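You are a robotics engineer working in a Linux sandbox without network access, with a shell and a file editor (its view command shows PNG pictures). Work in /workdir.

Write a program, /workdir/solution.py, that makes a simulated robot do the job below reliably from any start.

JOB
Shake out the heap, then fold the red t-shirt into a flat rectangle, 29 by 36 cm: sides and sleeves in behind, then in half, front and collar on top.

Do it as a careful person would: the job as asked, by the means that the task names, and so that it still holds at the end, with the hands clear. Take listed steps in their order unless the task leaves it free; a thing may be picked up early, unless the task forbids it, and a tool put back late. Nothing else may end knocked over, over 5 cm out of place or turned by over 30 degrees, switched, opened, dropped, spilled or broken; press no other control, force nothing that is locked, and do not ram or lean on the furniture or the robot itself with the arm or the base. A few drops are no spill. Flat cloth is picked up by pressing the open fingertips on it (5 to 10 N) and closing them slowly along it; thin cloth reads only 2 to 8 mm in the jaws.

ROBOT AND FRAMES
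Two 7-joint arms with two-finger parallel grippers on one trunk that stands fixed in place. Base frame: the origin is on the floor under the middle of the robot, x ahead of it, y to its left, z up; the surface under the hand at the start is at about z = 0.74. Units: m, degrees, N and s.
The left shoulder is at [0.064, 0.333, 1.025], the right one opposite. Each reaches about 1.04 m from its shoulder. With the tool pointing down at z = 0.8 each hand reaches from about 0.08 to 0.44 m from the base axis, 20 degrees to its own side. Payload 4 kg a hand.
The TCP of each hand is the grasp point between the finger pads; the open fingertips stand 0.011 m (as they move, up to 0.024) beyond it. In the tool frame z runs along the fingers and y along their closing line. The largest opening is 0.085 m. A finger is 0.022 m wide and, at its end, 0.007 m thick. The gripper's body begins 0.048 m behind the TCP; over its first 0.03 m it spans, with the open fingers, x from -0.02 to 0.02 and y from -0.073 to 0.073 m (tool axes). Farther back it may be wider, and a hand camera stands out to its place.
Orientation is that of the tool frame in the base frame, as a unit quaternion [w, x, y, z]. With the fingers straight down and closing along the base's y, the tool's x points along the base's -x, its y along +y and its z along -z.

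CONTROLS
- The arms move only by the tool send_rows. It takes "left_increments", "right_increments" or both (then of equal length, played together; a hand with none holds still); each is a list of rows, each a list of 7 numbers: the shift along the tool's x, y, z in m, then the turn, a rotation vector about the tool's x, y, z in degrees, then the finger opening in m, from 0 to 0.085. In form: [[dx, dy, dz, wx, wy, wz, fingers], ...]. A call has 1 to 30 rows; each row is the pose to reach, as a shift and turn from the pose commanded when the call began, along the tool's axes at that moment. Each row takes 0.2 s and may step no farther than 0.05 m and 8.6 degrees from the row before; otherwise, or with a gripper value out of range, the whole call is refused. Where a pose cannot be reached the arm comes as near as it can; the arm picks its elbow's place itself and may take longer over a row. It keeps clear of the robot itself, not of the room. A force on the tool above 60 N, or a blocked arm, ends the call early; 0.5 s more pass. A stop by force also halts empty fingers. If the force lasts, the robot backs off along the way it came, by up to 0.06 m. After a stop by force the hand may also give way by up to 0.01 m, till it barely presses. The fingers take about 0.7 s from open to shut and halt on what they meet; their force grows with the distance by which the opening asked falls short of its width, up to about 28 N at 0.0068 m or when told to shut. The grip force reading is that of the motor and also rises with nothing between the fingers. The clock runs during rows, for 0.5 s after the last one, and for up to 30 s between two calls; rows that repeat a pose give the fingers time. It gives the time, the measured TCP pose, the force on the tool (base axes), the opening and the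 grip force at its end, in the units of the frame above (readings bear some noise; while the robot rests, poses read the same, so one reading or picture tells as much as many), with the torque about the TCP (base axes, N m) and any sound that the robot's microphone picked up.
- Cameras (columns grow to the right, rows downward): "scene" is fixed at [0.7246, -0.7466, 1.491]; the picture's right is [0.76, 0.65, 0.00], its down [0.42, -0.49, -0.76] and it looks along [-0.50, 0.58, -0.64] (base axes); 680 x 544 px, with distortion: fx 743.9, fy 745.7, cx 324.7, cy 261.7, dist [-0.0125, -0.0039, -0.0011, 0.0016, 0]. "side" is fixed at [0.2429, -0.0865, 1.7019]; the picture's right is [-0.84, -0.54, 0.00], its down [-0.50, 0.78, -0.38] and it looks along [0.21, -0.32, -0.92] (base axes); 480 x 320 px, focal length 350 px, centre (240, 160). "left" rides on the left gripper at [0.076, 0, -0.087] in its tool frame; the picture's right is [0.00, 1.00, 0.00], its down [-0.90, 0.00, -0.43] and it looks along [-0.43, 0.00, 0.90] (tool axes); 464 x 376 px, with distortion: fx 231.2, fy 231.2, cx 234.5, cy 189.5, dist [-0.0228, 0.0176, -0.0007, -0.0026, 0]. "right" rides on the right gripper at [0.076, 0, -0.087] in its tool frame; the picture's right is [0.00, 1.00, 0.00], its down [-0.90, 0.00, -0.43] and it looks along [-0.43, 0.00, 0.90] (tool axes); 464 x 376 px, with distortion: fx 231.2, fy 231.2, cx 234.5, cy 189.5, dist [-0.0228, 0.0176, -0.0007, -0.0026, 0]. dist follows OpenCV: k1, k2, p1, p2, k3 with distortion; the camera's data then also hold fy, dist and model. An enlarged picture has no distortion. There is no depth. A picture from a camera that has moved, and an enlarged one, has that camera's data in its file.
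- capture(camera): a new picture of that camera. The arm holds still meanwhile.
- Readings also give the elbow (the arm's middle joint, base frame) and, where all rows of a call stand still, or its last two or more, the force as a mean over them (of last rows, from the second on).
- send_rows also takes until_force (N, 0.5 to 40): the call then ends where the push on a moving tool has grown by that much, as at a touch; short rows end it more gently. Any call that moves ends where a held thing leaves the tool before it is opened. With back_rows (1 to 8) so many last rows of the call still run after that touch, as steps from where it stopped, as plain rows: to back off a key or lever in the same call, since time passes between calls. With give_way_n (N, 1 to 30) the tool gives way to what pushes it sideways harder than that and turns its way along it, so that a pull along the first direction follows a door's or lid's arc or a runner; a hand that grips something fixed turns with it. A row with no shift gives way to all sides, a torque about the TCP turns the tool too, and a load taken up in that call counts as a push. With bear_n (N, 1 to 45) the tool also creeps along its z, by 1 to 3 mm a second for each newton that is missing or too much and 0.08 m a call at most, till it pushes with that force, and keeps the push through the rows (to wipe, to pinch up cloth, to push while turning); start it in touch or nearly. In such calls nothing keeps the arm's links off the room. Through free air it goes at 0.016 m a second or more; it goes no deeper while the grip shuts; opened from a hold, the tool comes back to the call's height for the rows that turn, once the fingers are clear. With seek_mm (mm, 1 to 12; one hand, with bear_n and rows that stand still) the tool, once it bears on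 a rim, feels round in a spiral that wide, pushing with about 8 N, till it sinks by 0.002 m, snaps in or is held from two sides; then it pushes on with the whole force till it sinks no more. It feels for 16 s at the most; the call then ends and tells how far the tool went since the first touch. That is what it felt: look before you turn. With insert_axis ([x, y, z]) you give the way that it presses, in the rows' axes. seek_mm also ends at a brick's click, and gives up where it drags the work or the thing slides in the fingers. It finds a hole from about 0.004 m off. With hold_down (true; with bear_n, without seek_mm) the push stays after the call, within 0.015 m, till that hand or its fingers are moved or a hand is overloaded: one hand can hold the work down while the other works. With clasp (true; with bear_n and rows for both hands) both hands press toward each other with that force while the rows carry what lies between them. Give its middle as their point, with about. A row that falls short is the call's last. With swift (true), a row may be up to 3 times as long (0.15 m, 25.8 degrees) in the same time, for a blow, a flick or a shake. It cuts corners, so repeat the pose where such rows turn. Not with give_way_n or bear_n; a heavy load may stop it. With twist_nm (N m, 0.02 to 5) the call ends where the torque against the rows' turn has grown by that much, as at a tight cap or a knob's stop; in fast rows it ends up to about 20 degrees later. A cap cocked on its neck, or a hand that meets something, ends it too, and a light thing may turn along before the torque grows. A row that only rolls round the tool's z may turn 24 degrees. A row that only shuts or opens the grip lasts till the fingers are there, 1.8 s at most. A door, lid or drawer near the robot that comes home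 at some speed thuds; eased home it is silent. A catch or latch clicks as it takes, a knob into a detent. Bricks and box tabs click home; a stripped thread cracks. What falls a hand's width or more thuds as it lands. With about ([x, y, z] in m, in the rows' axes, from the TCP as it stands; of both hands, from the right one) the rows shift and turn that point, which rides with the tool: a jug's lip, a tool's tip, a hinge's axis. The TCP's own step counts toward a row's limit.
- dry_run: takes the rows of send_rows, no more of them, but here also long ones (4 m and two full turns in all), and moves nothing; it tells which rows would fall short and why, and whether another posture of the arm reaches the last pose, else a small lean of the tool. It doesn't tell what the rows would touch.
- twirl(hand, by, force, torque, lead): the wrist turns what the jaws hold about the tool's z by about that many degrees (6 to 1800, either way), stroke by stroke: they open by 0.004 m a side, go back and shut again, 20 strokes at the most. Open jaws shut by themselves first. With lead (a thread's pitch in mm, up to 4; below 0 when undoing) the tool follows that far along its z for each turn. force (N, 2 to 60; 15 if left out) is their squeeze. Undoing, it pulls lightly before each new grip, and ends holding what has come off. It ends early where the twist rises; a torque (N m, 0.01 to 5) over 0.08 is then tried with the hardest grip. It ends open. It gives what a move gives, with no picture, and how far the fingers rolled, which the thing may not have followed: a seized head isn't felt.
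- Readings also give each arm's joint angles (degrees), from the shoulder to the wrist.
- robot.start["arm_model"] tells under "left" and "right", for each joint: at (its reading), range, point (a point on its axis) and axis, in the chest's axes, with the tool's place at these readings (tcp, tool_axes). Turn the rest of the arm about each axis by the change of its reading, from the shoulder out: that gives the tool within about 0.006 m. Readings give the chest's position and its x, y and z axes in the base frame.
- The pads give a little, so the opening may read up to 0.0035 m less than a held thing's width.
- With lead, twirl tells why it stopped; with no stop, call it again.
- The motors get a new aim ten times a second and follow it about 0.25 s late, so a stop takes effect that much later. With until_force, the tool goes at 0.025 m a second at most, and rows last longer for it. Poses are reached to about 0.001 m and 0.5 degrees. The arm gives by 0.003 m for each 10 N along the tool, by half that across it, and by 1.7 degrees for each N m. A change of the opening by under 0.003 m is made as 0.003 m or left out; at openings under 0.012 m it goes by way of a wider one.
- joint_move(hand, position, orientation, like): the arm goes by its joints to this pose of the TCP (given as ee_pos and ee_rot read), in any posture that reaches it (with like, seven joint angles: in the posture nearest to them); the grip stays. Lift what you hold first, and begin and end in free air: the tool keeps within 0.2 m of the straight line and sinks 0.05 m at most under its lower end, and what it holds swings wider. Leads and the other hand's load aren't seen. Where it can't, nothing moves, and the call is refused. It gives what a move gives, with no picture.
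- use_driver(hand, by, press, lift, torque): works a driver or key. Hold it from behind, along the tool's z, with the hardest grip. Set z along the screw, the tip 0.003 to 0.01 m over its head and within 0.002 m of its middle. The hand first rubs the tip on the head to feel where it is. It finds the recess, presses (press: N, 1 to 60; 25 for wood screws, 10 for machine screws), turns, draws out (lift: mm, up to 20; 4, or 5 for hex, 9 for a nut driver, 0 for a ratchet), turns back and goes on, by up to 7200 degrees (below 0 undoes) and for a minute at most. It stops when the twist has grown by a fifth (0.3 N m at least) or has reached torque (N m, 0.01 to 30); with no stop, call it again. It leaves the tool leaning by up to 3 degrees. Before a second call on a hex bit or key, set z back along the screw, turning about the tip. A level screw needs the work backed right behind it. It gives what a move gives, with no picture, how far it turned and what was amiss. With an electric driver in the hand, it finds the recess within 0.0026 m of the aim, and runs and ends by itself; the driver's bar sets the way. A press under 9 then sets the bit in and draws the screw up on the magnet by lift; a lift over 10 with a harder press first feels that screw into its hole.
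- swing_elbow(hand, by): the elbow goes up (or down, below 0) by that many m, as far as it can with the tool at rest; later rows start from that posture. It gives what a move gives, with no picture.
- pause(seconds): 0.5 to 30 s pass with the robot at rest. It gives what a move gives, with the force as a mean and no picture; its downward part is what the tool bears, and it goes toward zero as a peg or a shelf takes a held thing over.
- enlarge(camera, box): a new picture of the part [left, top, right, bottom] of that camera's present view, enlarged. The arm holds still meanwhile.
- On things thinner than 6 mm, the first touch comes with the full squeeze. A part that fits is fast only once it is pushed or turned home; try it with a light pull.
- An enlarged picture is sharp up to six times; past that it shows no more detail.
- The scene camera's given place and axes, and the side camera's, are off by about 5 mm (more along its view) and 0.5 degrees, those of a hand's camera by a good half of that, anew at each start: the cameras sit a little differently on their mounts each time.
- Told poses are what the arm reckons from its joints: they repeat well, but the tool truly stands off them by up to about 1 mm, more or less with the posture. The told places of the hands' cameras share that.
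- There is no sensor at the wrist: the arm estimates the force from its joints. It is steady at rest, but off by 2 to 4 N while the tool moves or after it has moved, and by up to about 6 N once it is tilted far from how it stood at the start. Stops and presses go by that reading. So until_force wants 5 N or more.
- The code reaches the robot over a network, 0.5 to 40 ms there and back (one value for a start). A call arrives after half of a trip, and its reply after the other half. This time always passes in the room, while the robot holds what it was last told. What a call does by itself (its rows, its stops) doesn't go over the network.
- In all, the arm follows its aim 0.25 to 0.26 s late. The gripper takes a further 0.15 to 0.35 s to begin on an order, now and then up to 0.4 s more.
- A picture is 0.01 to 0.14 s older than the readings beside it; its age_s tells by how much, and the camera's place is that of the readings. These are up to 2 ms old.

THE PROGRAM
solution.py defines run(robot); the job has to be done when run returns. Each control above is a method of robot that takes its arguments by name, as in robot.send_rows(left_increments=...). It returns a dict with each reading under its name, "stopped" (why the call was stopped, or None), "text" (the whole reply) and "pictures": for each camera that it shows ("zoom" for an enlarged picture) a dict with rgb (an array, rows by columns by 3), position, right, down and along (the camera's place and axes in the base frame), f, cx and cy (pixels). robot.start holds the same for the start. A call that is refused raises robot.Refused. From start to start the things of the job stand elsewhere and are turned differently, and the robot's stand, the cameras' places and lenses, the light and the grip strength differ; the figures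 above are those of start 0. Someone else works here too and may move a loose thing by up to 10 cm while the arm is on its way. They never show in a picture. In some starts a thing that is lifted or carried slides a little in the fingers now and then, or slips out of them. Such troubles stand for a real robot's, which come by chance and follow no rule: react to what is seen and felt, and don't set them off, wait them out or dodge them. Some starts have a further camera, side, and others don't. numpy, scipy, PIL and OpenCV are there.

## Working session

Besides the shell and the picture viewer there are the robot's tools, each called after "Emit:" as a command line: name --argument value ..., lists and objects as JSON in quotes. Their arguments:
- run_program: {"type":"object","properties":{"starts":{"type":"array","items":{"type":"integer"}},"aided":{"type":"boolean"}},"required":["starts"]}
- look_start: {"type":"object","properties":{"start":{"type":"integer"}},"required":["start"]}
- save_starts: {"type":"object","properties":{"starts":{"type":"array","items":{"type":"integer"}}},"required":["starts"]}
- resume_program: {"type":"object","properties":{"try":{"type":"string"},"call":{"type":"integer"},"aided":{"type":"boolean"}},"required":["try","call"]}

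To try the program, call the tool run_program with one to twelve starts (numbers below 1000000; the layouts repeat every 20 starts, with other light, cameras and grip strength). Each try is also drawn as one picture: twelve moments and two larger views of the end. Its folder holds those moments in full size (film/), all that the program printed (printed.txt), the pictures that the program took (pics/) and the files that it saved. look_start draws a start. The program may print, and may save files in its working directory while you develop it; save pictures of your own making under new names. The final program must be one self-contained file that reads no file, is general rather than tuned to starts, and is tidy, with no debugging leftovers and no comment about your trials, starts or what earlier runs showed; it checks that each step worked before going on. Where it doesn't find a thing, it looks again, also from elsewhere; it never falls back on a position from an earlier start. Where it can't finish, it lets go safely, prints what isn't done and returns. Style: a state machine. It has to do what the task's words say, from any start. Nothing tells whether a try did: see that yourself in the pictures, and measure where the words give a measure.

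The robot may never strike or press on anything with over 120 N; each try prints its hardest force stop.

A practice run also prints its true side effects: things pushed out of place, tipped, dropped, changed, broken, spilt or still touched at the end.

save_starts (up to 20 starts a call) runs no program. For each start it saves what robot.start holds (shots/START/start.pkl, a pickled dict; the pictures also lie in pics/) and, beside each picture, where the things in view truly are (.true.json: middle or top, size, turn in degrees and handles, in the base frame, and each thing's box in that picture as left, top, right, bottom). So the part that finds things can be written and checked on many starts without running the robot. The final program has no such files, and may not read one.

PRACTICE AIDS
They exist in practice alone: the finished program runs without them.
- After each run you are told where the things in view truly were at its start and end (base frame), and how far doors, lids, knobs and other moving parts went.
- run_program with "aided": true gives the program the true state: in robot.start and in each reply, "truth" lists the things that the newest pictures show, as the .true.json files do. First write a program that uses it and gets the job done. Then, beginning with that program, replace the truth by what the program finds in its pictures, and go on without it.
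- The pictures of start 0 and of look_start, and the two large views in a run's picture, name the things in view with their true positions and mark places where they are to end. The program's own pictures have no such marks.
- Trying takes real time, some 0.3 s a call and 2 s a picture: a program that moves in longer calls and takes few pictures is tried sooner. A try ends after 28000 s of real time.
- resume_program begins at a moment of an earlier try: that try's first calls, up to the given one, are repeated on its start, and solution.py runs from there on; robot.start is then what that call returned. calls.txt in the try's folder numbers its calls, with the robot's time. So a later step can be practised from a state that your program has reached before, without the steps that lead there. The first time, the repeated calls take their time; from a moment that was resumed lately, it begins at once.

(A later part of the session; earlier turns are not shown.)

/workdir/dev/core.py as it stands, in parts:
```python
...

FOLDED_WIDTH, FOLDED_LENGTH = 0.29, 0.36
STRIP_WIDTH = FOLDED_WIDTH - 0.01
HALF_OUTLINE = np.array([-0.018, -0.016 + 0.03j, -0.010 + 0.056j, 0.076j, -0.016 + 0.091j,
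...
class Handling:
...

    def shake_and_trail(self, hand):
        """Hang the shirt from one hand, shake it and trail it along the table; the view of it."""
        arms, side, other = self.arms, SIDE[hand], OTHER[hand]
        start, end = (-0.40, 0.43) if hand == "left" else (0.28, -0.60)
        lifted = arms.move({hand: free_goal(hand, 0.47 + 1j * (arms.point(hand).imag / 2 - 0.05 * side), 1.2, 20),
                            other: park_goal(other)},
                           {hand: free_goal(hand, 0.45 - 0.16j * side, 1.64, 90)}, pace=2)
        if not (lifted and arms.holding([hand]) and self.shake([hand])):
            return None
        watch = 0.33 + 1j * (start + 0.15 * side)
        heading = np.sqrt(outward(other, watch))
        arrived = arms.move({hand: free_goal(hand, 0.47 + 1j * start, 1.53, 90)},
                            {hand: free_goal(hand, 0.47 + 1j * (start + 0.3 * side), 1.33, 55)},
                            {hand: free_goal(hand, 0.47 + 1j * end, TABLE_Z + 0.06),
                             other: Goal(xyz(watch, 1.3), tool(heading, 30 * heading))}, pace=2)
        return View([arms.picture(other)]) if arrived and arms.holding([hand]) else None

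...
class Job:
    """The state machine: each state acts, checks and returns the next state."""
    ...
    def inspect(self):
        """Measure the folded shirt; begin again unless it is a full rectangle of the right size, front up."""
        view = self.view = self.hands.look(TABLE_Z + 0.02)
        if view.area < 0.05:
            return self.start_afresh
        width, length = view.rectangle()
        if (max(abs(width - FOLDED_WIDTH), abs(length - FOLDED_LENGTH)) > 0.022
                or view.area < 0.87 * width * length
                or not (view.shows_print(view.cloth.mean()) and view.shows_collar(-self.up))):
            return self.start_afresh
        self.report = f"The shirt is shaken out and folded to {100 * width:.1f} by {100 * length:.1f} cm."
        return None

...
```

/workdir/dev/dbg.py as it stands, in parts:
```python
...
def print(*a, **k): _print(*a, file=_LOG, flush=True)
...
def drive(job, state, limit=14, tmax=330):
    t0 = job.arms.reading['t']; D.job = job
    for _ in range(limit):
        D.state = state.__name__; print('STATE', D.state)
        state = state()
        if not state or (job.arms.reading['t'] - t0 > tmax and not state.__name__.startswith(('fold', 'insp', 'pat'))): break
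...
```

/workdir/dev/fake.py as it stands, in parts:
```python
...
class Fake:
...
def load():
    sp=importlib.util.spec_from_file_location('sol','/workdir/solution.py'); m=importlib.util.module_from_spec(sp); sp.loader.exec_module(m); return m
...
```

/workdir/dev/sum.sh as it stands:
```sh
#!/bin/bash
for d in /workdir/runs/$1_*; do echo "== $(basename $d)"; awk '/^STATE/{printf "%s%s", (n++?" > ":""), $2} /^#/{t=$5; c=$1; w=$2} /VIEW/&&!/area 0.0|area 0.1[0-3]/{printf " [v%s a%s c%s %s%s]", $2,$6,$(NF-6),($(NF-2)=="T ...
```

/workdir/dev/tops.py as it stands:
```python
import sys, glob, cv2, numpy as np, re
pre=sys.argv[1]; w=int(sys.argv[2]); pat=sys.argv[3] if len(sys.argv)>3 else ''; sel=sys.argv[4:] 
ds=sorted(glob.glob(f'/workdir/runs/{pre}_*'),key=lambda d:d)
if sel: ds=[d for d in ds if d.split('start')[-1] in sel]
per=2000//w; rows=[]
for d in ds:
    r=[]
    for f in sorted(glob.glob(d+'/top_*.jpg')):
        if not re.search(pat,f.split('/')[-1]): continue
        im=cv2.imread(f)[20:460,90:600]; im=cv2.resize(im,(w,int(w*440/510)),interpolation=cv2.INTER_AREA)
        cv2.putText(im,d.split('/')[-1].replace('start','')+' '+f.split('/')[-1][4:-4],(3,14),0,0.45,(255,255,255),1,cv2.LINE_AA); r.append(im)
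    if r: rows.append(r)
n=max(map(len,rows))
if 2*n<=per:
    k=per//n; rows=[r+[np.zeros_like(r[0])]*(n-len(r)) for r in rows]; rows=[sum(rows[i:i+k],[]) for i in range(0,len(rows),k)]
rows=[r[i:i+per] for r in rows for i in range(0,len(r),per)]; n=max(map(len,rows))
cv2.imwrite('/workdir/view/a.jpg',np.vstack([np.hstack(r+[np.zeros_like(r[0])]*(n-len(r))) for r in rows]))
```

```bash
mkdir -p /tmp/w; cd /tmp/w; cat > /workdir/dev/t5.py <<'E'
import sys; sys.path.insert(0,'/workdir/dev')
from fake import *
for run in sys.argv[1:]:
    m=load()
    fs=sorted(glob.glob(f'/workdir/runs/{run}/snap_*.pkl')); z=[i for i,f in enumerate(fs) if 'zoom' in f][0]; fs=fs[:z-1]; fs+=fs[-2:]
    r=Fake([pickle.load(open(f,'rb'))['pic'] for f in fs])
    j=m.Job(r); m.drive(j,j.begin,40,900); print(j.report)
E
python3 /workdir/dev/t5.py 019_start87 019_start91 2>&1 | grep -v '^#\|VIEW\|STRIP' | tr '\n' ' ' | sed 's/STATE/>/g'
```

```text
> begin > survey > pick_up > shake_out > shake_out > lay_by_tips > survey > lay_by_shoulders > lay_by_side > check_spread > turn_by_cuff > check_spread > turn_by_seam > check_spread > fold_first_side > fold_second_side > fold_in_half > pat_flat > inspect The shirt is shaken out and folded to 29.7 by 35.6 cm. > begin > survey > pick_up > shake_out > shake_out > lay_by_tips > survey > lay_by_shoulders > lay_by_side > check_spread > turn_by_cuff > check_spread > fold_first_side > fold_second_side > survey > turn_by_seam > check_spread > fold_first_side > fold_second_side > fold_in_half > pat_flat > inspect The shirt is shaken out and folded to 28.3 by 35.8 cm. 
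```

Emit:
run_program --starts '[92,93,94,95,96,97,98,99,73,74,75,78]' --aided true

```text
start 92: the program ran to its end; ended at 770 s after 310 calls; force stops 0; side effects: none; picture: runs/023_start92/film.png
truly, at the start (base frame, m): red work t-shirt middle [0.445, -0.15, 0.782], its own corners (two of the hem, then the upper outer ends) [[0.333, -0.159, 0.743], [0.462, -0.127, 0.741], [0.352, -0.273, 0.741], [0.373, -0.088, 0.741]], the middle of its top edge [0.571, -0.181, 0.743], 13% lying open
truly, at the end (base frame, m): red work t-shirt middle [0.597, -0.177, 0.75], its own corners (two of the hem, then the upper outer ends) [[0.66, -0.324, 0.747], [0.527, -0.283, 0.755], [0.611, -0.232, 0.745], [0.548, -0.234, 0.756]], the middle of its top edge [0.631, -0.361, 0.742], 29% lying open

start 93: the program ran to its end; ended at 268 s after 113 calls; force stops 0; side effects: none; picture: runs/023_start93/film.png
truly, at the start (base frame, m): red work t-shirt middle [0.445, -0.15, 0.782], its own corners (two of the hem, then the upper outer ends) [[0.333, -0.159, 0.743], [0.462, -0.127, 0.741], [0.352, -0.273, 0.741], [0.373, -0.088, 0.741]], the middle of its top edge [0.571, -0.181, 0.743], 13% lying open
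truly, at the end (base frame, m): red work t-shirt middle [0.599, -0.185, 0.75], its own corners (two of the hem, then the upper outer ends) [[0.666, -0.32, 0.748], [0.549, -0.312, 0.749], [0.661, -0.242, 0.745], [0.535, -0.245, 0.754]], the middle of its top edge [0.598, -0.375, 0.742], 29% lying open

start 94: the program ran to its end; ended at 344 s after 141 calls; force stops 0; side effects: none; picture: runs/023_start94/film.png
truly, at the start (base frame, m): red work t-shirt middle [0.445, -0.15, 0.782], its own corners (two of the hem, then the upper outer ends) [[0.333, -0.159, 0.743], [0.462, -0.127, 0.741], [0.352, -0.273, 0.741], [0.373, -0.088, 0.741]], the middle of its top edge [0.571, -0.181, 0.743], 13% lying open
truly, at the end (base frame, m): red work t-shirt middle [0.6, -0.183, 0.751], its own corners (two of the hem, then the upper outer ends) [[0.663, -0.318, 0.746], [0.513, -0.3, 0.75], [0.647, -0.223, 0.747], [0.553, -0.252, 0.76]], the middle of its top edge [0.584, -0.365, 0.742], 30% lying open

start 95: the program ran to its end; ended at 379 s after 158 calls; force stops 0; side effects: none; picture: runs/023_start95/film.png
truly, at the start (base frame, m): red work t-shirt middle [0.456, -0.173, 0.79], its own corners (two of the hem, then the upper outer ends) [[0.547, -0.215, 0.742], [0.515, -0.195, 0.742], [0.55, -0.086, 0.76], [0.538, -0.129, 0.743]], the middle of its top edge [0.399, -0.175, 0.829], 12% lying open
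truly, at the end (base frame, m): red work t-shirt middle [0.601, -0.178, 0.751], its own corners (two of the hem, then the upper outer ends) [[0.647, -0.317, 0.746], [0.529, -0.305, 0.749], [0.647, -0.2, 0.745], [0.544, -0.231, 0.754]], the middle of its top edge [0.58, -0.356, 0.742], 29% lying open

start 96: the program ran to its end; ended at 477 s after 184 calls; force stops 0; side effects: none; picture: runs/023_start96/film.png
truly, at the start (base frame, m): red work t-shirt middle [0.465, -0.189, 0.782], its own corners (two of the hem, then the upper outer ends) [[0.577, -0.18, 0.743], [0.448, -0.212, 0.741], [0.558, -0.066, 0.741], [0.537, -0.252, 0.741]], the middle of its top edge [0.34, -0.158, 0.743], 13% lying open
truly, at the end (base frame, m): red work t-shirt middle [0.613, -0.197, 0.751], its own corners (two of the hem, then the upper outer ends) [[0.638, -0.315, 0.746], [0.495, -0.328, 0.748], [0.639, -0.217, 0.748], [0.547, -0.279, 0.751]], the middle of its top edge [0.607, -0.385, 0.742], 29% lying open

start 97: the program ran to its end; ended at 309 s after 132 calls; force stops 0; side effects: none; picture: runs/023_start97/film.png
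truly, at the start (base frame, m): red work t-shirt middle [0.465, -0.189, 0.782], its own corners (two of the hem, then the upper outer ends) [[0.577, -0.18, 0.743], [0.448, -0.212, 0.741], [0.558, -0.066, 0.741], [0.537, -0.252, 0.741]], the middle of its top edge [0.34, -0.158, 0.743], 13% lying open
truly, at the end (base frame, m): red work t-shirt middle [0.615, -0.202, 0.75], its own corners (two of the hem, then the upper outer ends) [[0.657, -0.326, 0.748], [0.57, -0.308, 0.752], [0.668, -0.267, 0.749], [0.555, -0.274, 0.756]], the middle of its top edge [0.606, -0.39, 0.742], 29% lying open

start 98: the program ran to its end; ended at 319 s after 133 calls; force stops 0; side effects: none; picture: runs/023_start98/film.png
truly, at the start (base frame, m): red work t-shirt middle [0.465, -0.19, 0.782], its own corners (two of the hem, then the upper outer ends) [[0.577, -0.181, 0.743], [0.448, -0.213, 0.741], [0.558, -0.066, 0.741], [0.537, -0.252, 0.741]], the middle of its top edge [0.34, -0.159, 0.743], 13% lying open
truly, at the end (base frame, m): red work t-shirt middle [0.607, -0.184, 0.751], its own corners (two of the hem, then the upper outer ends) [[0.661, -0.317, 0.746], [0.554, -0.302, 0.749], [0.646, -0.231, 0.745], [0.554, -0.249, 0.754]], the middle of its top edge [0.598, -0.365, 0.742], 29% lying open

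start 99: the program ran to its end; ended at 355 s after 149 calls; force stops 0; side effects: none; picture: runs/023_start99/film.png
truly, at the start (base frame, m): red work t-shirt middle [0.456, -0.173, 0.79], its own corners (two of the hem, then the upper outer ends) [[0.547, -0.215, 0.742], [0.515, -0.195, 0.742], [0.55, -0.086, 0.76], [0.538, -0.129, 0.743]], the middle of its top edge [0.399, -0.175, 0.829], 12% lying open
truly, at the end (base frame, m): red work t-shirt middle [0.622, -0.176, 0.752], its own corners (two of the hem, then the upper outer ends) [[0.669, -0.302, 0.746], [0.573, -0.288, 0.752], [0.62, -0.188, 0.745], [0.569, -0.246, 0.757]], the middle of its top edge [0.623, -0.349, 0.742], 28% lying open

start 73: the program ran to its end; ended at 277 s after 113 calls; force stops 0; side effects: none; picture: runs/023_start73/film.png
truly, at the start (base frame, m): red work t-shirt middle [0.445, -0.15, 0.782], its own corners (two of the hem, then the upper outer ends) [[0.333, -0.159, 0.743], [0.462, -0.127, 0.741], [0.352, -0.273, 0.741], [0.373, -0.088, 0.741]], the middle of its top edge [0.571, -0.181, 0.743], 13% lying open
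truly, at the end (base frame, m): red work t-shirt middle [0.577, -0.176, 0.751], its own corners (two of the hem, then the upper outer ends) [[0.662, -0.316, 0.745], [0.473, -0.303, 0.748], [0.622, -0.211, 0.745], [0.523, -0.236, 0.75]], the middle of its top edge [0.582, -0.368, 0.742], 31% lying open

start 74: the program ran to its end; ended at 446 s after 185 calls; force stops 0; side effects: none; picture: runs/023_start74/film.png
truly, at the start (base frame, m): red work t-shirt middle [0.445, -0.15, 0.782], its own corners (two of the hem, then the upper outer ends) [[0.333, -0.159, 0.743], [0.462, -0.127, 0.741], [0.352, -0.273, 0.741], [0.373, -0.088, 0.741]], the middle of its top edge [0.571, -0.181, 0.743], 13% lying open
truly, at the end (base frame, m): red work t-shirt middle [0.606, -0.165, 0.75], its own corners (two of the hem, then the upper outer ends) [[0.681, -0.323, 0.744], [0.507, -0.292, 0.749], [0.622, -0.175, 0.745], [0.549, -0.224, 0.751]], the middle of its top edge [0.603, -0.345, 0.742], 30% lying open

start 75: the program ran to its end; ended at 507 s after 203 calls; force stops 0; side effects: none; picture: runs/023_start75/film.png
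truly, at the start (base frame, m): red work t-shirt middle [0.456, -0.174, 0.79], its own corners (two of the hem, then the upper outer ends) [[0.547, -0.215, 0.742], [0.515, -0.195, 0.742], [0.55, -0.086, 0.76], [0.538, -0.129, 0.743]], the middle of its top edge [0.399, -0.175, 0.829], 12% lying open
truly, at the end (base frame, m): red work t-shirt middle [0.599, -0.203, 0.751], its own corners (two of the hem, then the upper outer ends) [[0.664, -0.327, 0.748], [0.559, -0.289, 0.757], [0.599, -0.236, 0.745], [0.548, -0.276, 0.765]], the middle of its top edge [0.6, -0.393, 0.742], 30% lying open

start 78: the program ran to its end; ended at 286 s after 123 calls; force stops 0; side effects: none; picture: runs/023_start78/film.png
truly, at the start (base frame, m): red work t-shirt middle [0.465, -0.19, 0.782], its own corners (two of the hem, then the upper outer ends) [[0.577, -0.181, 0.743], [0.448, -0.213, 0.741], [0.558, -0.066, 0.741], [0.537, -0.252, 0.741]], the middle of its top edge [0.34, -0.159, 0.743], 13% lying open
truly, at the end (base frame, m): red work t-shirt middle [0.597, -0.191, 0.751], its own corners (two of the hem, then the upper outer ends) [[0.659, -0.326, 0.744], [0.51, -0.301, 0.75], [0.599, -0.224, 0.744], [0.552, -0.258, 0.75]], the middle of its top edge [0.596, -0.391, 0.743], 31% lying open
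```

```bash
cd /workdir; bash dev/sum.sh 023 | sed 's/check_spread/ck/g; s/fold_//g; s/shake_and_//g'; for d in runs/023_*; do echo $(basename $d) $(grep TRUTH $d/log.txt | tail -2 | grep -o 'top .*') $(grep VIEW $d/log.txt | tail -2 | sed 's/.*area/area/; s/collar.*//')  $(tail -1 $d/log.txt | cut -c1-20) maxopen $(grep -o 'open [0-9.]*' $d/log.txt | sort | tail -1); done
python3 - <<'E'
import cv2,numpy as np,glob
ims=[]
for d in sorted(glob.glob('runs/023_*')):
    im=cv2.imread(d+'/end_right.jpg'); im=cv2.resize(im,(480,390),interpolation=cv2.INTER_AREA); cv2.putText(im,d[5:],(3,14),0,0.5,(255,255,255),1); ims.append(im)
cv2.imwrite('view/a.jpg',np.vstack([np.hstack(ims[i:i+4]) for i in (0,4,8)]))
E
```

```text
== 023_start73
begin > sv > pick_up > rope > rope [v3 a0.140 c1.08 ] > tips > sv [v4 a0.215 c0.70 ] > shoulders > side [v5 a0.268 c1.23 ] > ck [v6 a0.279 c0.84 FH] > first_side > second_side [v7 a0.258 c0.50 H] > in_half [v8 a0.183 c1.36 ] > pat_flat > inspect t276.7
== 023_start74
begin > sv > pick_up > rope > rope > rope > tips > sv [v5 a0.172 c0.97 ] > pick_up > rope > rope > rope > tips > sv [v9 a0.210 c1.13 ] > pick_up > rope > tips !short(#91 lay/se17) !short(#92 lay/se10) > sv [v11 a0.213 c0.74 ] > shoulders > side [v12 a0.272 c1.10 F] > ck [v13 a0.297 c0.56 FH] > first_side > second_side [v14 a0.260 c0.58 H] > in_half [v15 a0.187 c1.04 ] > in_half [v16 a0.187 c1.06 ] > pat_flat > inspect t445.9
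== 023_start75
begin > sv > pick_up > rope > rope > rope > rope > rope > tips > sv [v7 a0.263 c1.14 ] > pick_up > rope > rope > rope > tips > sv [v11 a0.174 c0.84 ] > pick_up > rope > rope > tips > sv [v14 a0.219 c0.30 ] > shoulders > side [v15 a0.294 c0.59 F] > ck [v16 a0.310 c0.62 FH] > first_side > second_side [v17 a0.268 c0.55 H] > in_half [v18 a0.179 c1.19 ] > pat_flat > inspect t507.1
== 023_start78
begin > sv > pick_up > rope > rope > tips !SLIP(#25 lay/se2 (left) > recover > rope > tips > sv [v5 a0.211 c0.81 ] > shoulders > side [v6 a0.269 c1.14 F] > ck [v7 a0.292 c0.66 FH] > first_side > second_side [v8 a0.257 c0.50 H] > in_half [v9 a0.181 c1.22 ] > pat_flat > inspect t286.1
== 023_start92
begin > sv > pick_up > rope > rope > tips > sv [v4 a0.221 c0.31 ] > shoulders > side [v5 a0.276 c1.05 F] > ck [v6 a0.302 c1.00 F] > turn_by_cuff > ck [v7 a0.292 c0.85 H] > turn_by_seam > ck [v8 a0.287 c0.52 FH] > first_side > second_side [v9 a0.245 c0.60 H] > in_half [v10 a0.180 c1.26 ] > pat_flat > inspect > start_afresh > sv > pick_up > rope > rope > tips > sv [v16 a0.183 c0.92 F] > pick_up > rope > rope > rope > tips > sv [v20 a0.180 c1.02 ] > pick_up > rope > rope > tips > sv [v23 a0.207 c0.61 ] > shoulders > side [v24 a0.259 c1.28 ] > ck [v25 a0.289 c0.52 FH] > first_side > second_side [v26 a0.258 c0.42 H] > in_half [v27 a0.182 c1.14 ] > pat_flat > inspect t769.9
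== 023_start93
begin > sv > pick_up > rope > rope [v3 a0.151 c1.04 ] > tips > sv [v4 a0.217 c0.41 ] > shoulders > side [v5 a0.284 c1.01 F] > ck [v6 a0.304 c0.65 FH] > first_side > second_side [v7 a0.265 c0.53 H] > in_half [v8 a0.180 c1.21 ] > pat_flat > inspect t267.6
== 023_start94
begin > sv > pick_up > rope > rope > tips > sv [v4 a0.188 c0.58 ] > shoulders > side [v5 a0.219 c1.07 F] > ck [v6 a0.288 c0.92 F] > turn_by_cuff > ck [v7 a0.304 c0.79 H] > turn_by_seam > ck [v8 a0.291 c0.60 FH] > first_side > second_side [v9 a0.264 c0.77 H] > in_half [v10 a0.184 c1.14 ] > pat_flat > inspect t343.7
== 023_start95
begin > sv > pick_up > rope > rope > rope > tips > sv [v5 a0.184 c1.06 ] > pick_up > rope > tips > sv [v7 a0.210 c0.34 F] > shoulders > side [v8 a0.272 c0.94 ] > ck [v9 a0.263 c0.78 H] > turn_by_seam > ck [v10 a0.290 c0.46 FH] > first_side > second_side [v11 a0.263 c0.46 H] > in_half [v12 a0.180 c1.05 ] > pat_flat > inspect t378.3
== 023_start96
begin > sv > pick_up > rope > tips > sv [v3 a0.161 c1.17 ] > pick_up > rope > rope > tips > sv [v6 a0.157 c1.02 ] > pick_up > rope > tips > sv [v8 a0.187 c1.29 ] > pick_up > rope > tips > sv [v10 a0.229 c0.33 F] > shoulders > side [v11 a0.297 c1.26 ] > ck [v12 a0.296 c1.14 H] > turn_by_cuff > ck [v13 a0.319 c0.72 FH] > first_side > second_side [v14 a0.248 c0.62 H] > in_half [v15 a0.178 c1.13 ] > pat_flat > inspect t476.4
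== 023_start97
begin > sv > pick_up > start_afresh > sv > pick_up > rope > rope > tips > sv [v5 a0.223 c0.97 F] > shoulders > side [v6 a0.283 c1.13 H] > ck [v7 a0.297 c0.69 H] > turn_by_seam > ck [v8 a0.304 c0.55 FH] > first_side > second_side [v9 a0.268 c0.51 H] > in_half [v10 a0.181 c1.21 ] > pat_flat > inspect t308.5
== 023_start98
begin > sv > pick_up > rope > rope > rope > tips > sv [v5 a0.186 c0.34 F] > shoulders > side [v6 a0.238 c1.10 ] > ck [v7 a0.300 c0.81 H] > turn_by_seam > ck [v8 a0.301 c0.42 FH] > first_side > second_side [v9 a0.262 c0.58 H] > in_half [v10 a0.179 c1.12 ] > pat_flat > inspect t319.1
== 023_start99
begin > sv > pick_up > rope > rope > rope > rope > rope > tips > sv [v7 a0.208 c0.27 F] > shoulders > side [v8 a0.262 c1.21 ] > ck [v9 a0.300 c0.74 H] > turn_by_seam > ck [v10 a0.302 c0.63 FH] > first_side > second_side [v11 a0.267 c0.73 H] > in_half [v12 a0.180 c1.18 ] > pat_flat > inspect t354.3
023_start73 top 0.798 top 0.778 area 0.099 rect [0.308 0.358] fill 0.89 area 0.100 rect [0.31 0.359] fill 0.90 The shirt is shaken maxopen open 0.81
023_start74 top 0.777 top 0.773 area 0.101 rect [0.303 0.364] fill 0.92 area 0.101 rect [0.3 0.365] fill 0.93 The shirt is shaken maxopen open 0.85
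023_start75 top 0.783 top 0.773 area 0.097 rect [0.282 0.37 ] fill 0.93 area 0.098 rect [0.283 0.37 ] fill 0.94 The shirt is shaken maxopen open 0.89
023_start78 top 0.792 top 0.776 area 0.102 rect [0.303 0.358] fill 0.94 area 0.102 rect [0.302 0.36 ] fill 0.94 The shirt is shaken maxopen open 0.85
023_start92 top 0.787 top 0.777 area 0.095 rect [0.291 0.363] fill 0.90 area 0.096 rect [0.288 0.363] fill 0.92 The shirt is shaken maxopen open 0.88
023_start93 top 0.782 top 0.775 area 0.095 rect [0.284 0.36 ] fill 0.94 area 0.096 rect [0.285 0.36 ] fill 0.93 The shirt is shaken maxopen open 0.89
023_start94 top 0.79 top 0.778 area 0.098 rect [0.301 0.355] fill 0.92 area 0.099 rect [0.301 0.356] fill 0.93 The shirt is shaken maxopen open 0.87
023_start95 top 0.79 top 0.779 area 0.093 rect [0.287 0.354] fill 0.92 area 0.094 rect [0.285 0.355] fill 0.93 The shirt is shaken maxopen open 0.83
023_start96 top 0.788 top 0.773 area 0.096 rect [0.293 0.358] fill 0.91 area 0.096 rect [0.292 0.36 ] fill 0.91 The shirt is shaken maxopen open 0.91
023_start97 top 0.777 top 0.772 area 0.096 rect [0.275 0.371] fill 0.94 area 0.096 rect [0.275 0.371] fill 0.94 The shirt is shaken maxopen open 0.88
023_start98 top 0.784 top 0.774 area 0.095 rect [0.287 0.354] fill 0.93 area 0.096 rect [0.284 0.356] fill 0.94 The shirt is shaken maxopen open 0.89
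023_start99 top 0.786 top 0.772 area 0.096 rect [0.285 0.356] fill 0.94 area 0.096 rect [0.286 0.357] fill 0.94 The shirt is shaken maxopen open 0.86
```

View /workdir/view/a.jpg

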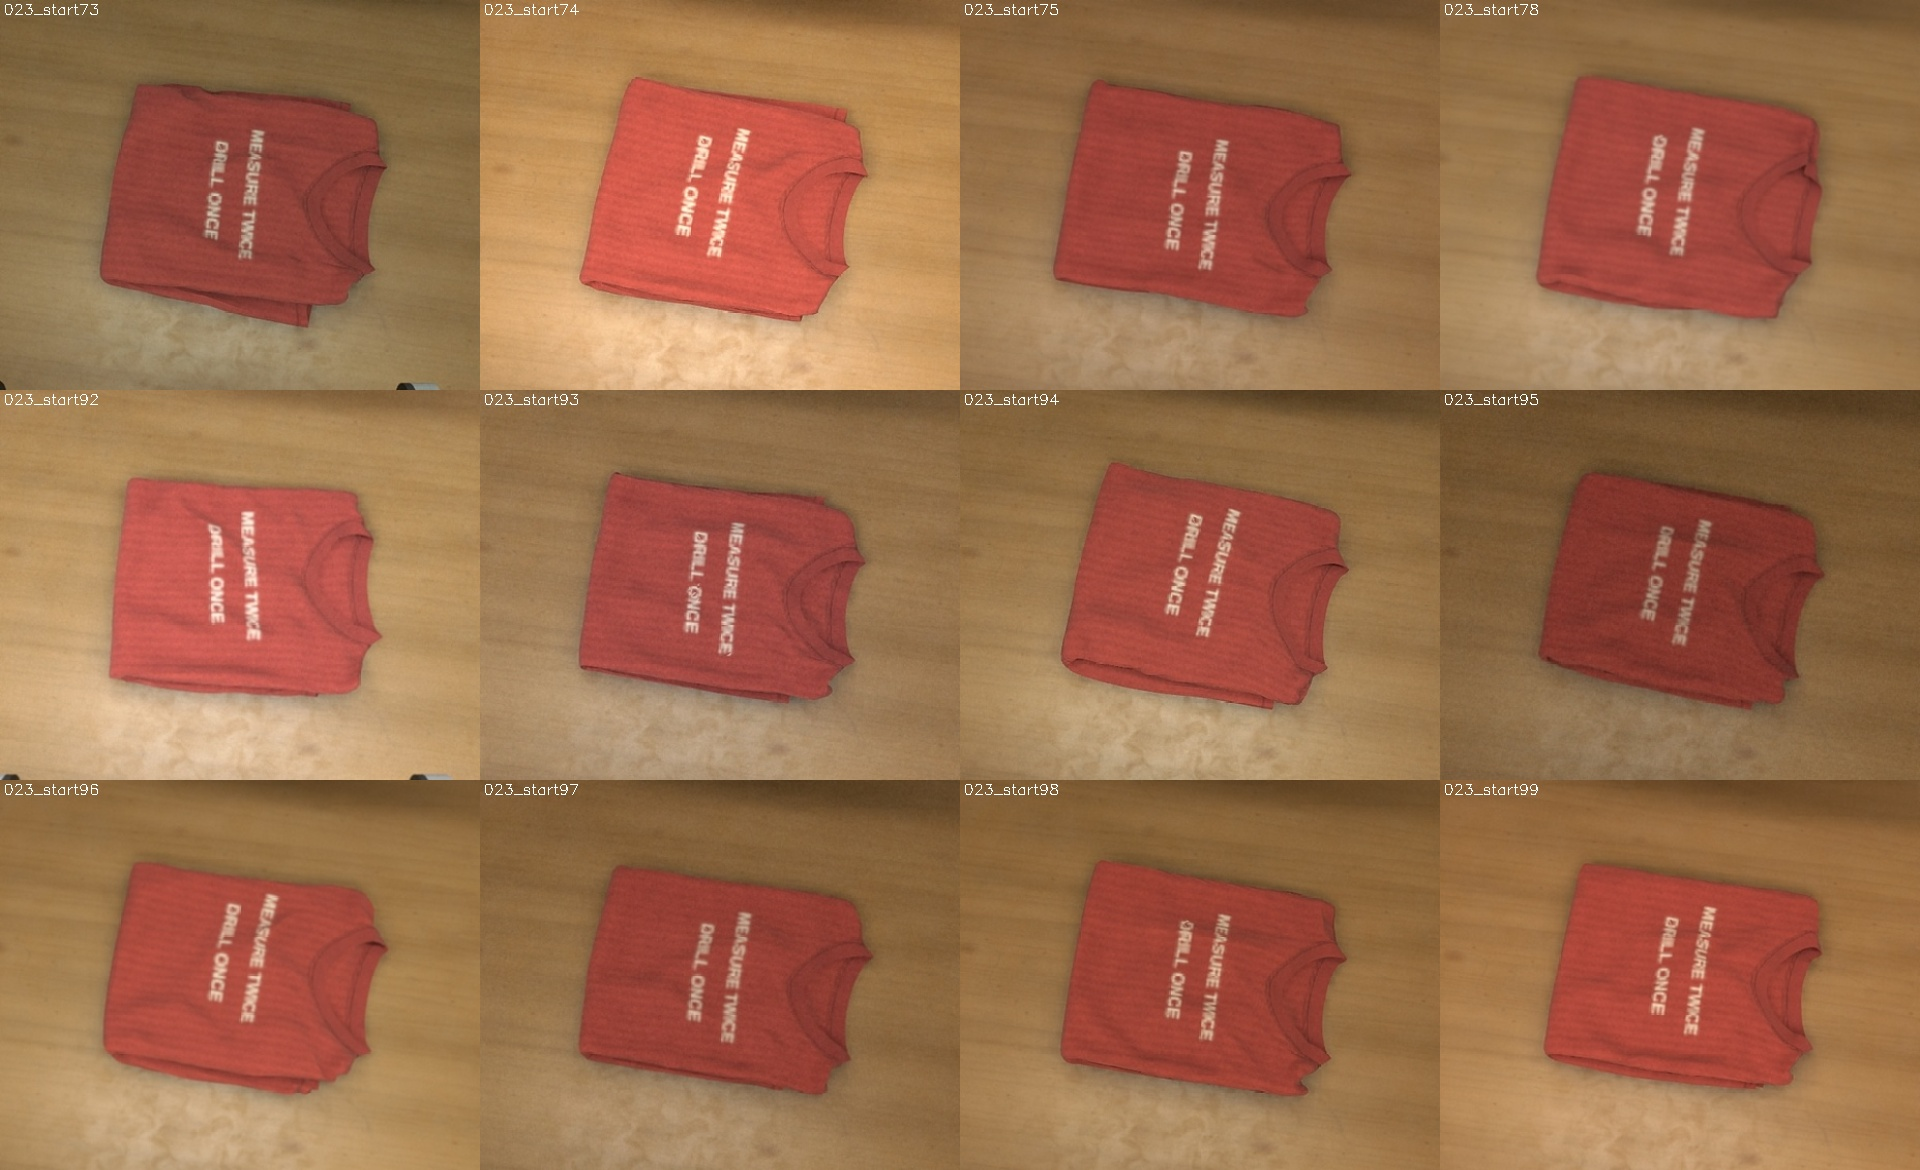

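```bash
cd /workdir; grep -A6 'STATE inspect' runs/023_start92/log.txt | grep -v '^#' | cut -c1-200; python3 dev/tops.py 023 400 'fold|inspect' 92 73
```

```text
STATE inspect
   TRUTH [[0.689, -0.316, 0.745], [0.475, -0.294, 0.75], [0.588, -0.212, 0.745], [0.57, -0.257, 0.753]] neck [0.595, -0.389, 0.742] open 0.32 top 0.78
   VIEW 12 call 132 area 0.105 rect [0.32  0.363] fill 0.91 collar 1.20 up -162 face True hem False
STATE start_afresh
STATE survey
--
STATE inspect
   TRUTH [[0.66, -0.324, 0.747], [0.527, -0.283, 0.755], [0.611, -0.232, 0.745], [0.548, -0.234, 0.756]] neck [0.631, -0.361, 0.742] open 0.29 top 0.777
   VIEW 29 call 305 area 0.096 rect [0.288 0.363] fill 0.92 collar 1.36 up -6 face True hem False
The shirt is shaken out and folded to 28.8 by 36.3 cm.
```

View /workdir/view/a.jpg

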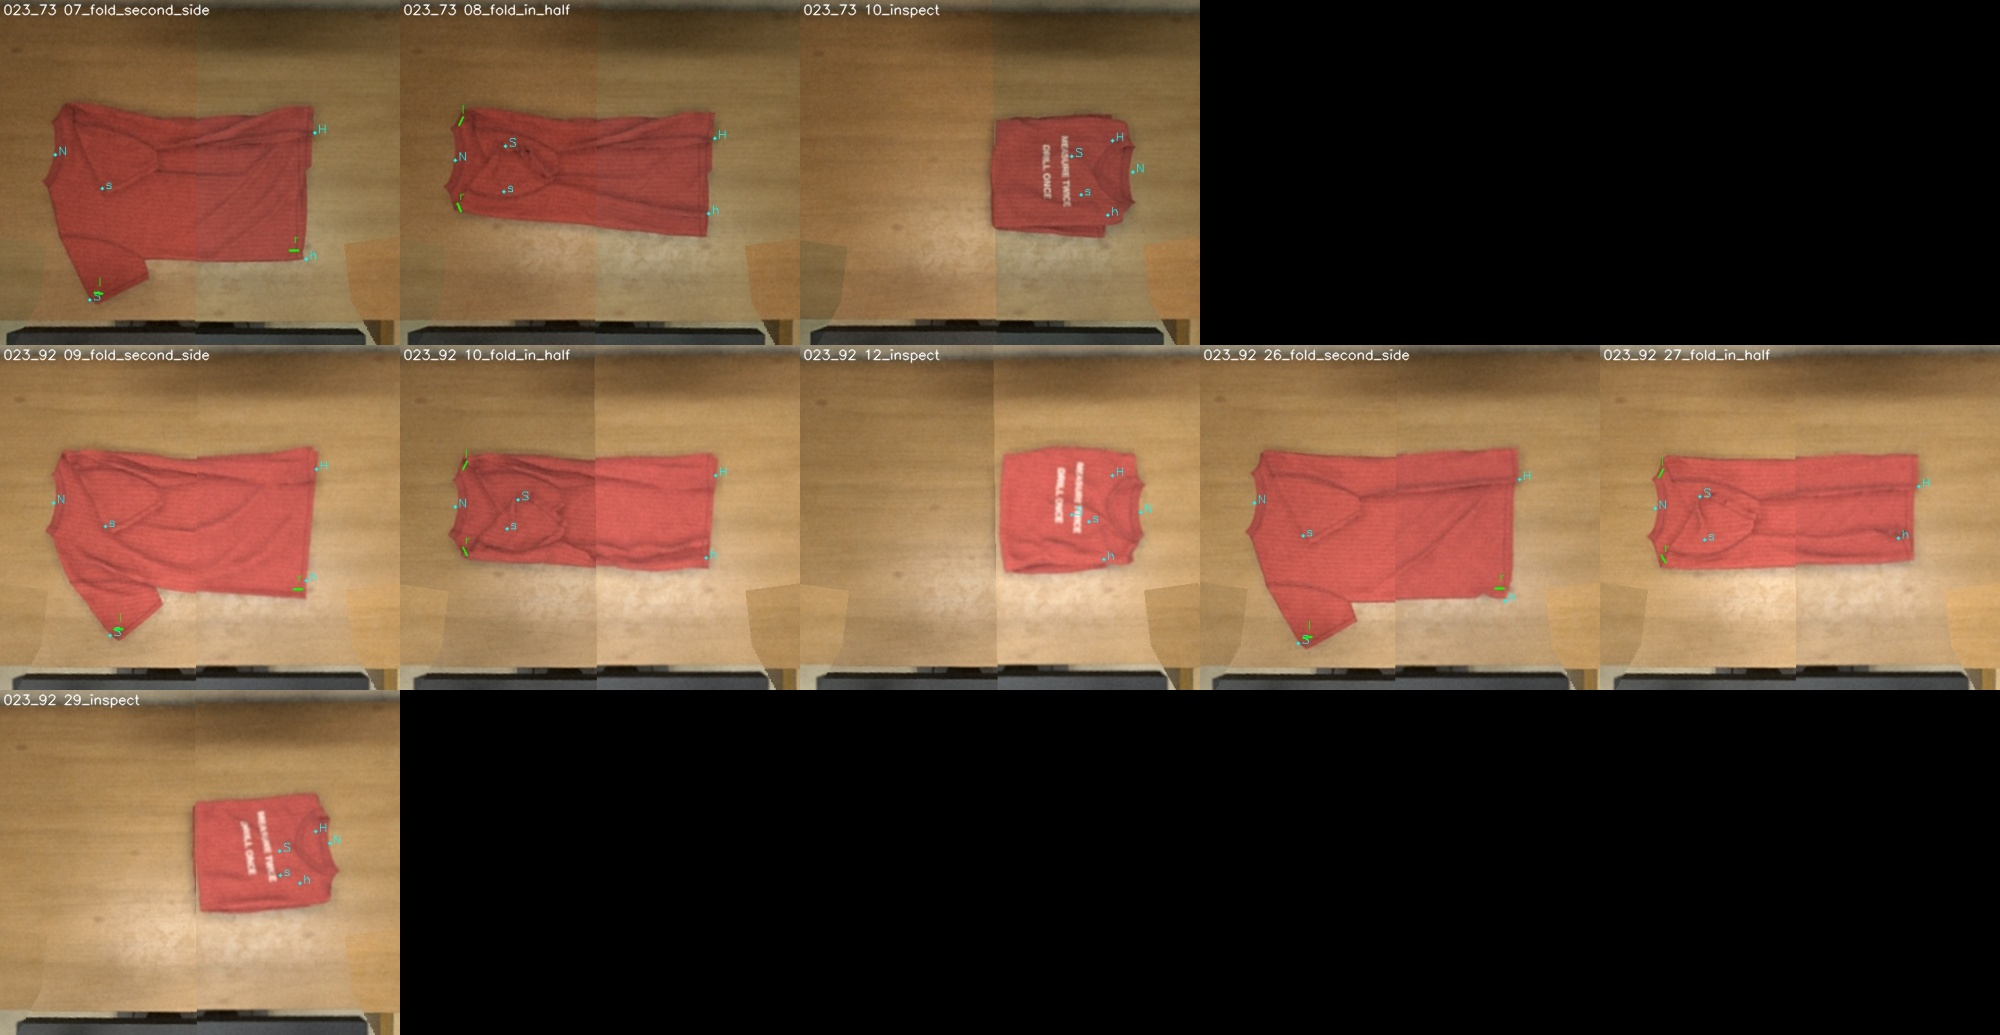

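```bash
cd /workdir/dev; python3 - <<'E'
s=open('core.py').read()
def rep(a,b,n=1):
    global s
    assert s.count(a)==n,(s.count(a),a)
    s=s.replace(a,b)
rep("abs(length - FOLDED_LENGTH)) > 0.022","abs(length - FOLDED_LENGTH)) > TOLERANCE")
rep("FOLDED_WIDTH, FOLDED_LENGTH = 0.29, 0.36\n","FOLDED_WIDTH, FOLDED_LENGTH, TOLERANCE = 0.29, 0.36, 0.018\n")
open('core.py','w').write(s)
E
cp core.py core_024.py; cp core.py ../solution.py; cd ..; python3 -c "import solution; print('ok')"; rm -rf __pycache__; grep -n "#\|print\|open(" solution.py; head -22 solution.py; ls runs | sed 's/.*start//' | sort -n | uniq | tr '\n' ' '
```

```text
ok
47:# ---------------------------------------------------------------- geometry
126:# ---------------------------------------------------------------- seeing
185:        self.print = MAP[(cv2.erode(self.mask.astype(np.uint8), np.ones((9, 9))) > 0) & (red == 0)]
234:    def shows_print(self, chest):
235:        return np.sum(abs(self.print - chest) < 0.15) > 60
273:        self.face_up = view.shows_print(self.place(-0.17))
335:# ---------------------------------------------------------------- moving
670:# ---------------------------------------------------------------- the job
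916:                or not (view.shows_print(view.cloth.mean()) and view.shows_collar(-self.up))):
936:    print(job.report)
"""Shake out the heaped red t-shirt, spread it and fold it to 29 by 36 cm.

The heap is shaken from hand to hand until two opposite tips are held. The shirt is then laid
doubled, by its shoulders and by one side until it lies open, front up. One side falls in behind
as the shirt is turned over, the other is folded in, and the shoulders are carried onto the hem.
Every step is checked by the fingers' gap and the hand cameras, and is done anew if it failed.

Points on the table are complex numbers x + iy in the base frame. Points on the shirt are
complex too: the real part runs towards the collar, the imaginary part across the chest.
"""
from collections import namedtuple

import cv2
import numpy as np
from scipy.ndimage import gaussian_filter1d
from scipy.spatial.transform import Rotation

HANDS = ("left", "right")
SIDE = {"left": 1, "right": -1}
OTHER = {"left": "right", "right": "left"}
SHOULDER = {hand: 0.06 + 0.33j * SIDE[hand] for hand in HANDS}
SHOULDER_Z, UPPER_ARM, FOREARM, HAND_LENGTH = 1.025, 0.421, 0.314, 0.31
0 1 2 3 4 5 6 7 8 9 10 11 12 13 14 15 16 17 18 19 20 21 22 23 24 25 26 27 28 29 30 31 32 33 34 35 36 37 38 39 40 41 42 43 44 45 46 47 48 49 50 51 52 53 54 55 56 57 62 63 64 66 67 68 69 70 71 72 73 74 75 76 77 78 80 81 82 83 84 85 86 87 88 89 90 91 92 93 94 95 96 97 98 99 
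```

Emit:
run_program --starts '[100,101,102,103,104,105,106,107,108,109,110,111]'

```text
start 100: the program ran to its end; ended at 371 s after 152 calls; force stops 0; side effects: none; picture: runs/024_start100/film.png
truly, at the start (base frame, m): red work t-shirt middle [0.445, -0.25, 0.782], its own corners (two of the hem, then the upper outer ends) [[0.333, -0.259, 0.743], [0.462, -0.227, 0.741], [0.352, -0.373, 0.741], [0.373, -0.188, 0.741]], the middle of its top edge [0.571, -0.281, 0.743], 13% lying open
truly, at the end (base frame, m): red work t-shirt middle [0.61, -0.173, 0.752], its own corners (two of the hem, then the upper outer ends) [[0.67, -0.309, 0.747], [0.561, -0.286, 0.75], [0.572, -0.175, 0.751], [0.578, -0.241, 0.761]], the middle of its top edge [0.611, -0.357, 0.742], 29% lying open
The shirt is shaken out and folded to 29.7 by 36.1 cm.

start 101: the program ran to its end; ended at 303 s after 127 calls; force stops 0; side effects: none; picture: runs/024_start101/film.png
truly, at the start (base frame, m): red work t-shirt middle [0.454, -0.166, 0.79], its own corners (two of the hem, then the upper outer ends) [[0.363, -0.124, 0.742], [0.395, -0.145, 0.742], [0.36, -0.253, 0.76], [0.372, -0.211, 0.743]], the middle of its top edge [0.511, -0.164, 0.829], 11% lying open
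truly, at the end (base frame, m): red work t-shirt middle [0.617, -0.186, 0.751], its own corners (two of the hem, then the upper outer ends) [[0.647, -0.314, 0.753], [0.542, -0.307, 0.751], [0.665, -0.231, 0.75], [0.566, -0.259, 0.755]], the middle of its top edge [0.61, -0.363, 0.742], 29% lying open
The shirt is shaken out and folded to 28.8 by 35.7 cm.

start 102: the program ran to its end; ended at 360 s after 140 calls; force stops 0; side effects: none; picture: runs/024_start102/film.png
truly, at the start (base frame, m): red work t-shirt middle [0.445, -0.15, 0.782], its own corners (two of the hem, then the upper outer ends) [[0.333, -0.159, 0.743], [0.462, -0.127, 0.741], [0.352, -0.273, 0.741], [0.373, -0.088, 0.741]], the middle of its top edge [0.571, -0.181, 0.743], 13% lying open
truly, at the end (base frame, m): red work t-shirt middle [0.597, -0.189, 0.75], its own corners (two of the hem, then the upper outer ends) [[0.67, -0.329, 0.746], [0.532, -0.307, 0.748], [0.661, -0.248, 0.748], [0.525, -0.243, 0.755]], the middle of its top edge [0.583, -0.371, 0.742], 30% lying open
The shirt is shaken out and folded to 28.6 by 36.0 cm.

start 103: the program ran to its end; ended at 334 s after 136 calls; force stops 0; side effects: none; picture: runs/024_start103/film.png
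truly, at the start (base frame, m): red work t-shirt middle [0.454, -0.166, 0.79], its own corners (two of the hem, then the upper outer ends) [[0.363, -0.125, 0.742], [0.395, -0.145, 0.742], [0.36, -0.254, 0.76], [0.372, -0.211, 0.743]], the middle of its top edge [0.511, -0.165, 0.829], 11% lying open
truly, at the end (base frame, m): red work t-shirt middle [0.594, -0.182, 0.75], its own corners (two of the hem, then the upper outer ends) [[0.657, -0.308, 0.746], [0.534, -0.303, 0.749], [0.596, -0.222, 0.745], [0.517, -0.246, 0.756]], the middle of its top edge [0.597, -0.363, 0.742], 29% lying open
The shirt is shaken out and folded to 28.5 by 37.0 cm.

start 104: the program ran to its end; ended at 705 s after 287 calls; force stops 0; side effects: none; picture: runs/024_start104/film.png
truly, at the start (base frame, m): red work t-shirt middle [0.465, -0.189, 0.782], its own corners (two of the hem, then the upper outer ends) [[0.577, -0.18, 0.743], [0.448, -0.212, 0.741], [0.558, -0.066, 0.741], [0.537, -0.252, 0.741]], the middle of its top edge [0.34, -0.158, 0.743], 13% lying open
truly, at the end (base frame, m): red work t-shirt middle [0.607, -0.184, 0.751], its own corners (two of the hem, then the upper outer ends) [[0.671, -0.323, 0.745], [0.573, -0.295, 0.748], [0.619, -0.236, 0.745], [0.585, -0.246, 0.76]], the middle of its top edge [0.62, -0.373, 0.742], 30% lying open
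The shirt is shaken out and folded to 29.6 by 36.8 cm.

start 105: the program ran to its end; ended at 1010 s after 387 calls; force stops 1, the hardest at 60 N; side effects: none; picture: runs/024_start105/film.png
truly, at the start (base frame, m): red work t-shirt middle [0.456, -0.173, 0.79], its own corners (two of the hem, then the upper outer ends) [[0.547, -0.215, 0.742], [0.515, -0.195, 0.742], [0.55, -0.086, 0.76], [0.538, -0.129, 0.743]], the middle of its top edge [0.399, -0.175, 0.829], 12% lying open
truly, at the end (base frame, m): red work t-shirt middle [0.618, -0.192, 0.752], its own corners (two of the hem, then the upper outer ends) [[0.652, -0.327, 0.745], [0.562, -0.291, 0.754], [0.599, -0.218, 0.745], [0.573, -0.256, 0.766]], the middle of its top edge [0.63, -0.374, 0.742], 30% lying open
The shirt is shaken out and folded to 29.5 by 35.6 cm.

start 106: the program ran to its end; ended at 253 s after 106 calls; force stops 0; side effects: none; picture: runs/024_start106/film.png
truly, at the start (base frame, m): red work t-shirt middle [0.445, -0.15, 0.782], its own corners (two of the hem, then the upper outer ends) [[0.333, -0.159, 0.743], [0.462, -0.127, 0.741], [0.352, -0.274, 0.741], [0.373, -0.088, 0.741]], the middle of its top edge [0.57, -0.181, 0.743], 13% lying open
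truly, at the end (base frame, m): red work t-shirt middle [0.598, -0.168, 0.75], its own corners (two of the hem, then the upper outer ends) [[0.682, -0.322, 0.749], [0.531, -0.307, 0.746], [0.603, -0.201, 0.745], [0.542, -0.21, 0.752]], the middle of its top edge [0.611, -0.35, 0.742], 29% lying open
The shirt is shaken out and folded to 29.5 by 35.9 cm.

start 107: the program ran to its end; ended at 272 s after 109 calls; force stops 0; side effects: none; picture: runs/024_start107/film.png
truly, at the start (base frame, m): red work t-shirt middle [0.445, -0.15, 0.782], its own corners (two of the hem, then the upper outer ends) [[0.333, -0.159, 0.743], [0.462, -0.127, 0.741], [0.352, -0.273, 0.741], [0.373, -0.088, 0.741]], the middle of its top edge [0.571, -0.181, 0.743], 13% lying open
truly, at the end (base frame, m): red work t-shirt middle [0.615, -0.19, 0.75], its own corners (two of the hem, then the upper outer ends) [[0.684, -0.321, 0.745], [0.528, -0.318, 0.75], [0.666, -0.218, 0.745], [0.559, -0.26, 0.75]], the middle of its top edge [0.604, -0.379, 0.743], 30% lying open
The shirt is shaken out and folded to 29.8 by 35.9 cm.

start 108: the program ran to its end; ended at 308 s after 123 calls; force stops 0; side effects: none; picture: runs/024_start108/film.png
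truly, at the start (base frame, m): red work t-shirt middle [0.445, -0.15, 0.782], its own corners (two of the hem, then the upper outer ends) [[0.333, -0.159, 0.743], [0.462, -0.127, 0.741], [0.352, -0.273, 0.741], [0.373, -0.088, 0.741]], the middle of its top edge [0.571, -0.181, 0.743], 13% lying open
truly, at the end (base frame, m): red work t-shirt middle [0.59, -0.167, 0.75], its own corners (two of the hem, then the upper outer ends) [[0.657, -0.321, 0.745], [0.51, -0.306, 0.752], [0.618, -0.198, 0.745], [0.538, -0.228, 0.751]], the middle of its top edge [0.598, -0.349, 0.742], 30% lying open
The shirt is shaken out and folded to 29.9 by 35.8 cm.

start 109: the program ran to its end; ended at 265 s after 108 calls; force stops 0; side effects: none; picture: runs/024_start109/film.png
truly, at the start (base frame, m): red work t-shirt middle [0.445, -0.15, 0.782], its own corners (two of the hem, then the upper outer ends) [[0.333, -0.159, 0.743], [0.462, -0.127, 0.741], [0.352, -0.274, 0.741], [0.373, -0.088, 0.741]], the middle of its top edge [0.57, -0.181, 0.743], 13% lying open
truly, at the end (base frame, m): red work t-shirt middle [0.611, -0.185, 0.751], its own corners (two of the hem, then the upper outer ends) [[0.666, -0.33, 0.744], [0.567, -0.305, 0.751], [0.628, -0.209, 0.745], [0.55, -0.243, 0.755]], the middle of its top edge [0.615, -0.377, 0.742], 29% lying open
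The shirt is shaken out and folded to 29.0 by 37.4 cm.

start 110: the program ran to its end; ended at 413 s after 166 calls; force stops 0; side effects: none; picture: runs/024_start110/film.png
truly, at the start (base frame, m): red work t-shirt middle [0.465, -0.19, 0.782], its own corners (two of the hem, then the upper outer ends) [[0.577, -0.181, 0.743], [0.448, -0.213, 0.741], [0.558, -0.066, 0.741], [0.537, -0.252, 0.741]], the middle of its top edge [0.34, -0.159, 0.743], 13% lying open
truly, at the end (base frame, m): red work t-shirt middle [0.596, -0.199, 0.751], its own corners (two of the hem, then the upper outer ends) [[0.648, -0.317, 0.745], [0.524, -0.3, 0.749], [0.632, -0.238, 0.745], [0.547, -0.269, 0.758]], the middle of its top edge [0.589, -0.39, 0.745], 30% lying open
The shirt is shaken out and folded to 28.5 by 36.7 cm.

start 111: the program ran to its end; ended at 458 s after 184 calls; force stops 0; side effects: none; picture: runs/024_start111/film.png
truly, at the start (base frame, m): red work t-shirt middle [0.465, -0.189, 0.782], its own corners (two of the hem, then the upper outer ends) [[0.577, -0.18, 0.743], [0.448, -0.212, 0.741], [0.558, -0.066, 0.741], [0.537, -0.252, 0.741]], the middle of its top edge [0.34, -0.158, 0.743], 13% lying open
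truly, at the end (base frame, m): red work t-shirt middle [0.605, -0.184, 0.751], its own corners (two of the hem, then the upper outer ends) [[0.67, -0.32, 0.747], [0.552, -0.308, 0.748], [0.667, -0.218, 0.749], [0.551, -0.254, 0.754]], the middle of its top edge [0.596, -0.36, 0.742], 29% lying open
The shirt is shaken out and folded to 28.8 by 36.0 cm.
```

```bash
cd /workdir; ls runs/024_start105 runs/024_start105/film | tr '\n' ' '; ls runs/024_start105/pics | tail -6; awk '{$1="";$2="";$3=""; print}' runs/024_start105/calls.txt | sort | uniq -c | cut -c1-200; grep -v "send_rows$\|capture$\|joint_move$\|swing_elbow$" runs/024_*/calls.txt | cut -c1-200 | head -30; python3 - <<'E'
import cv2,numpy as np,glob
ims=[]
for d in sorted(glob.glob('runs/024_*')):
    f=sorted(glob.glob(d+'/pics/*right.png'))[-1]
    im=cv2.imread(f); g=im.astype(int); ys,xs=np.nonzero((g[...,2]-2*g[...,1]+g[...,0])>0.14*(g.sum(2)+25))
    im=cv2.resize(cv2.getRectSubPix(im,(160,130),(int(np.median(xs)),int(np.median(ys)))),(480,390),interpolation=cv2.INTER_CUBIC); cv2.putText(im,d[5:],(3,14),0,0.5,(255,255,255),1); ims.append(im)
cv2.imwrite('view/a.jpg',np.vstack([np.hstack(ims[i:i+4]) for i in (0,4,8)]))
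E
```

```text
runs/024_start105: calls.txt film film.png pics printed.txt solution.py  runs/024_start105/film: 00_0s.png 01_41s.png 02_66s.png 03_110s.png 04_164s.png 05_235s.png 06_305s.png 07_424s.png 08_595s.png 09_780s.png 10_866s.png 11_1010s.png 420_right.json
420_right.png
439_left.json
439_left.png
440_right.json
440_right.png
     58    capture
     11    joint_move
    310    send_rows
      8    swing_elbow
```

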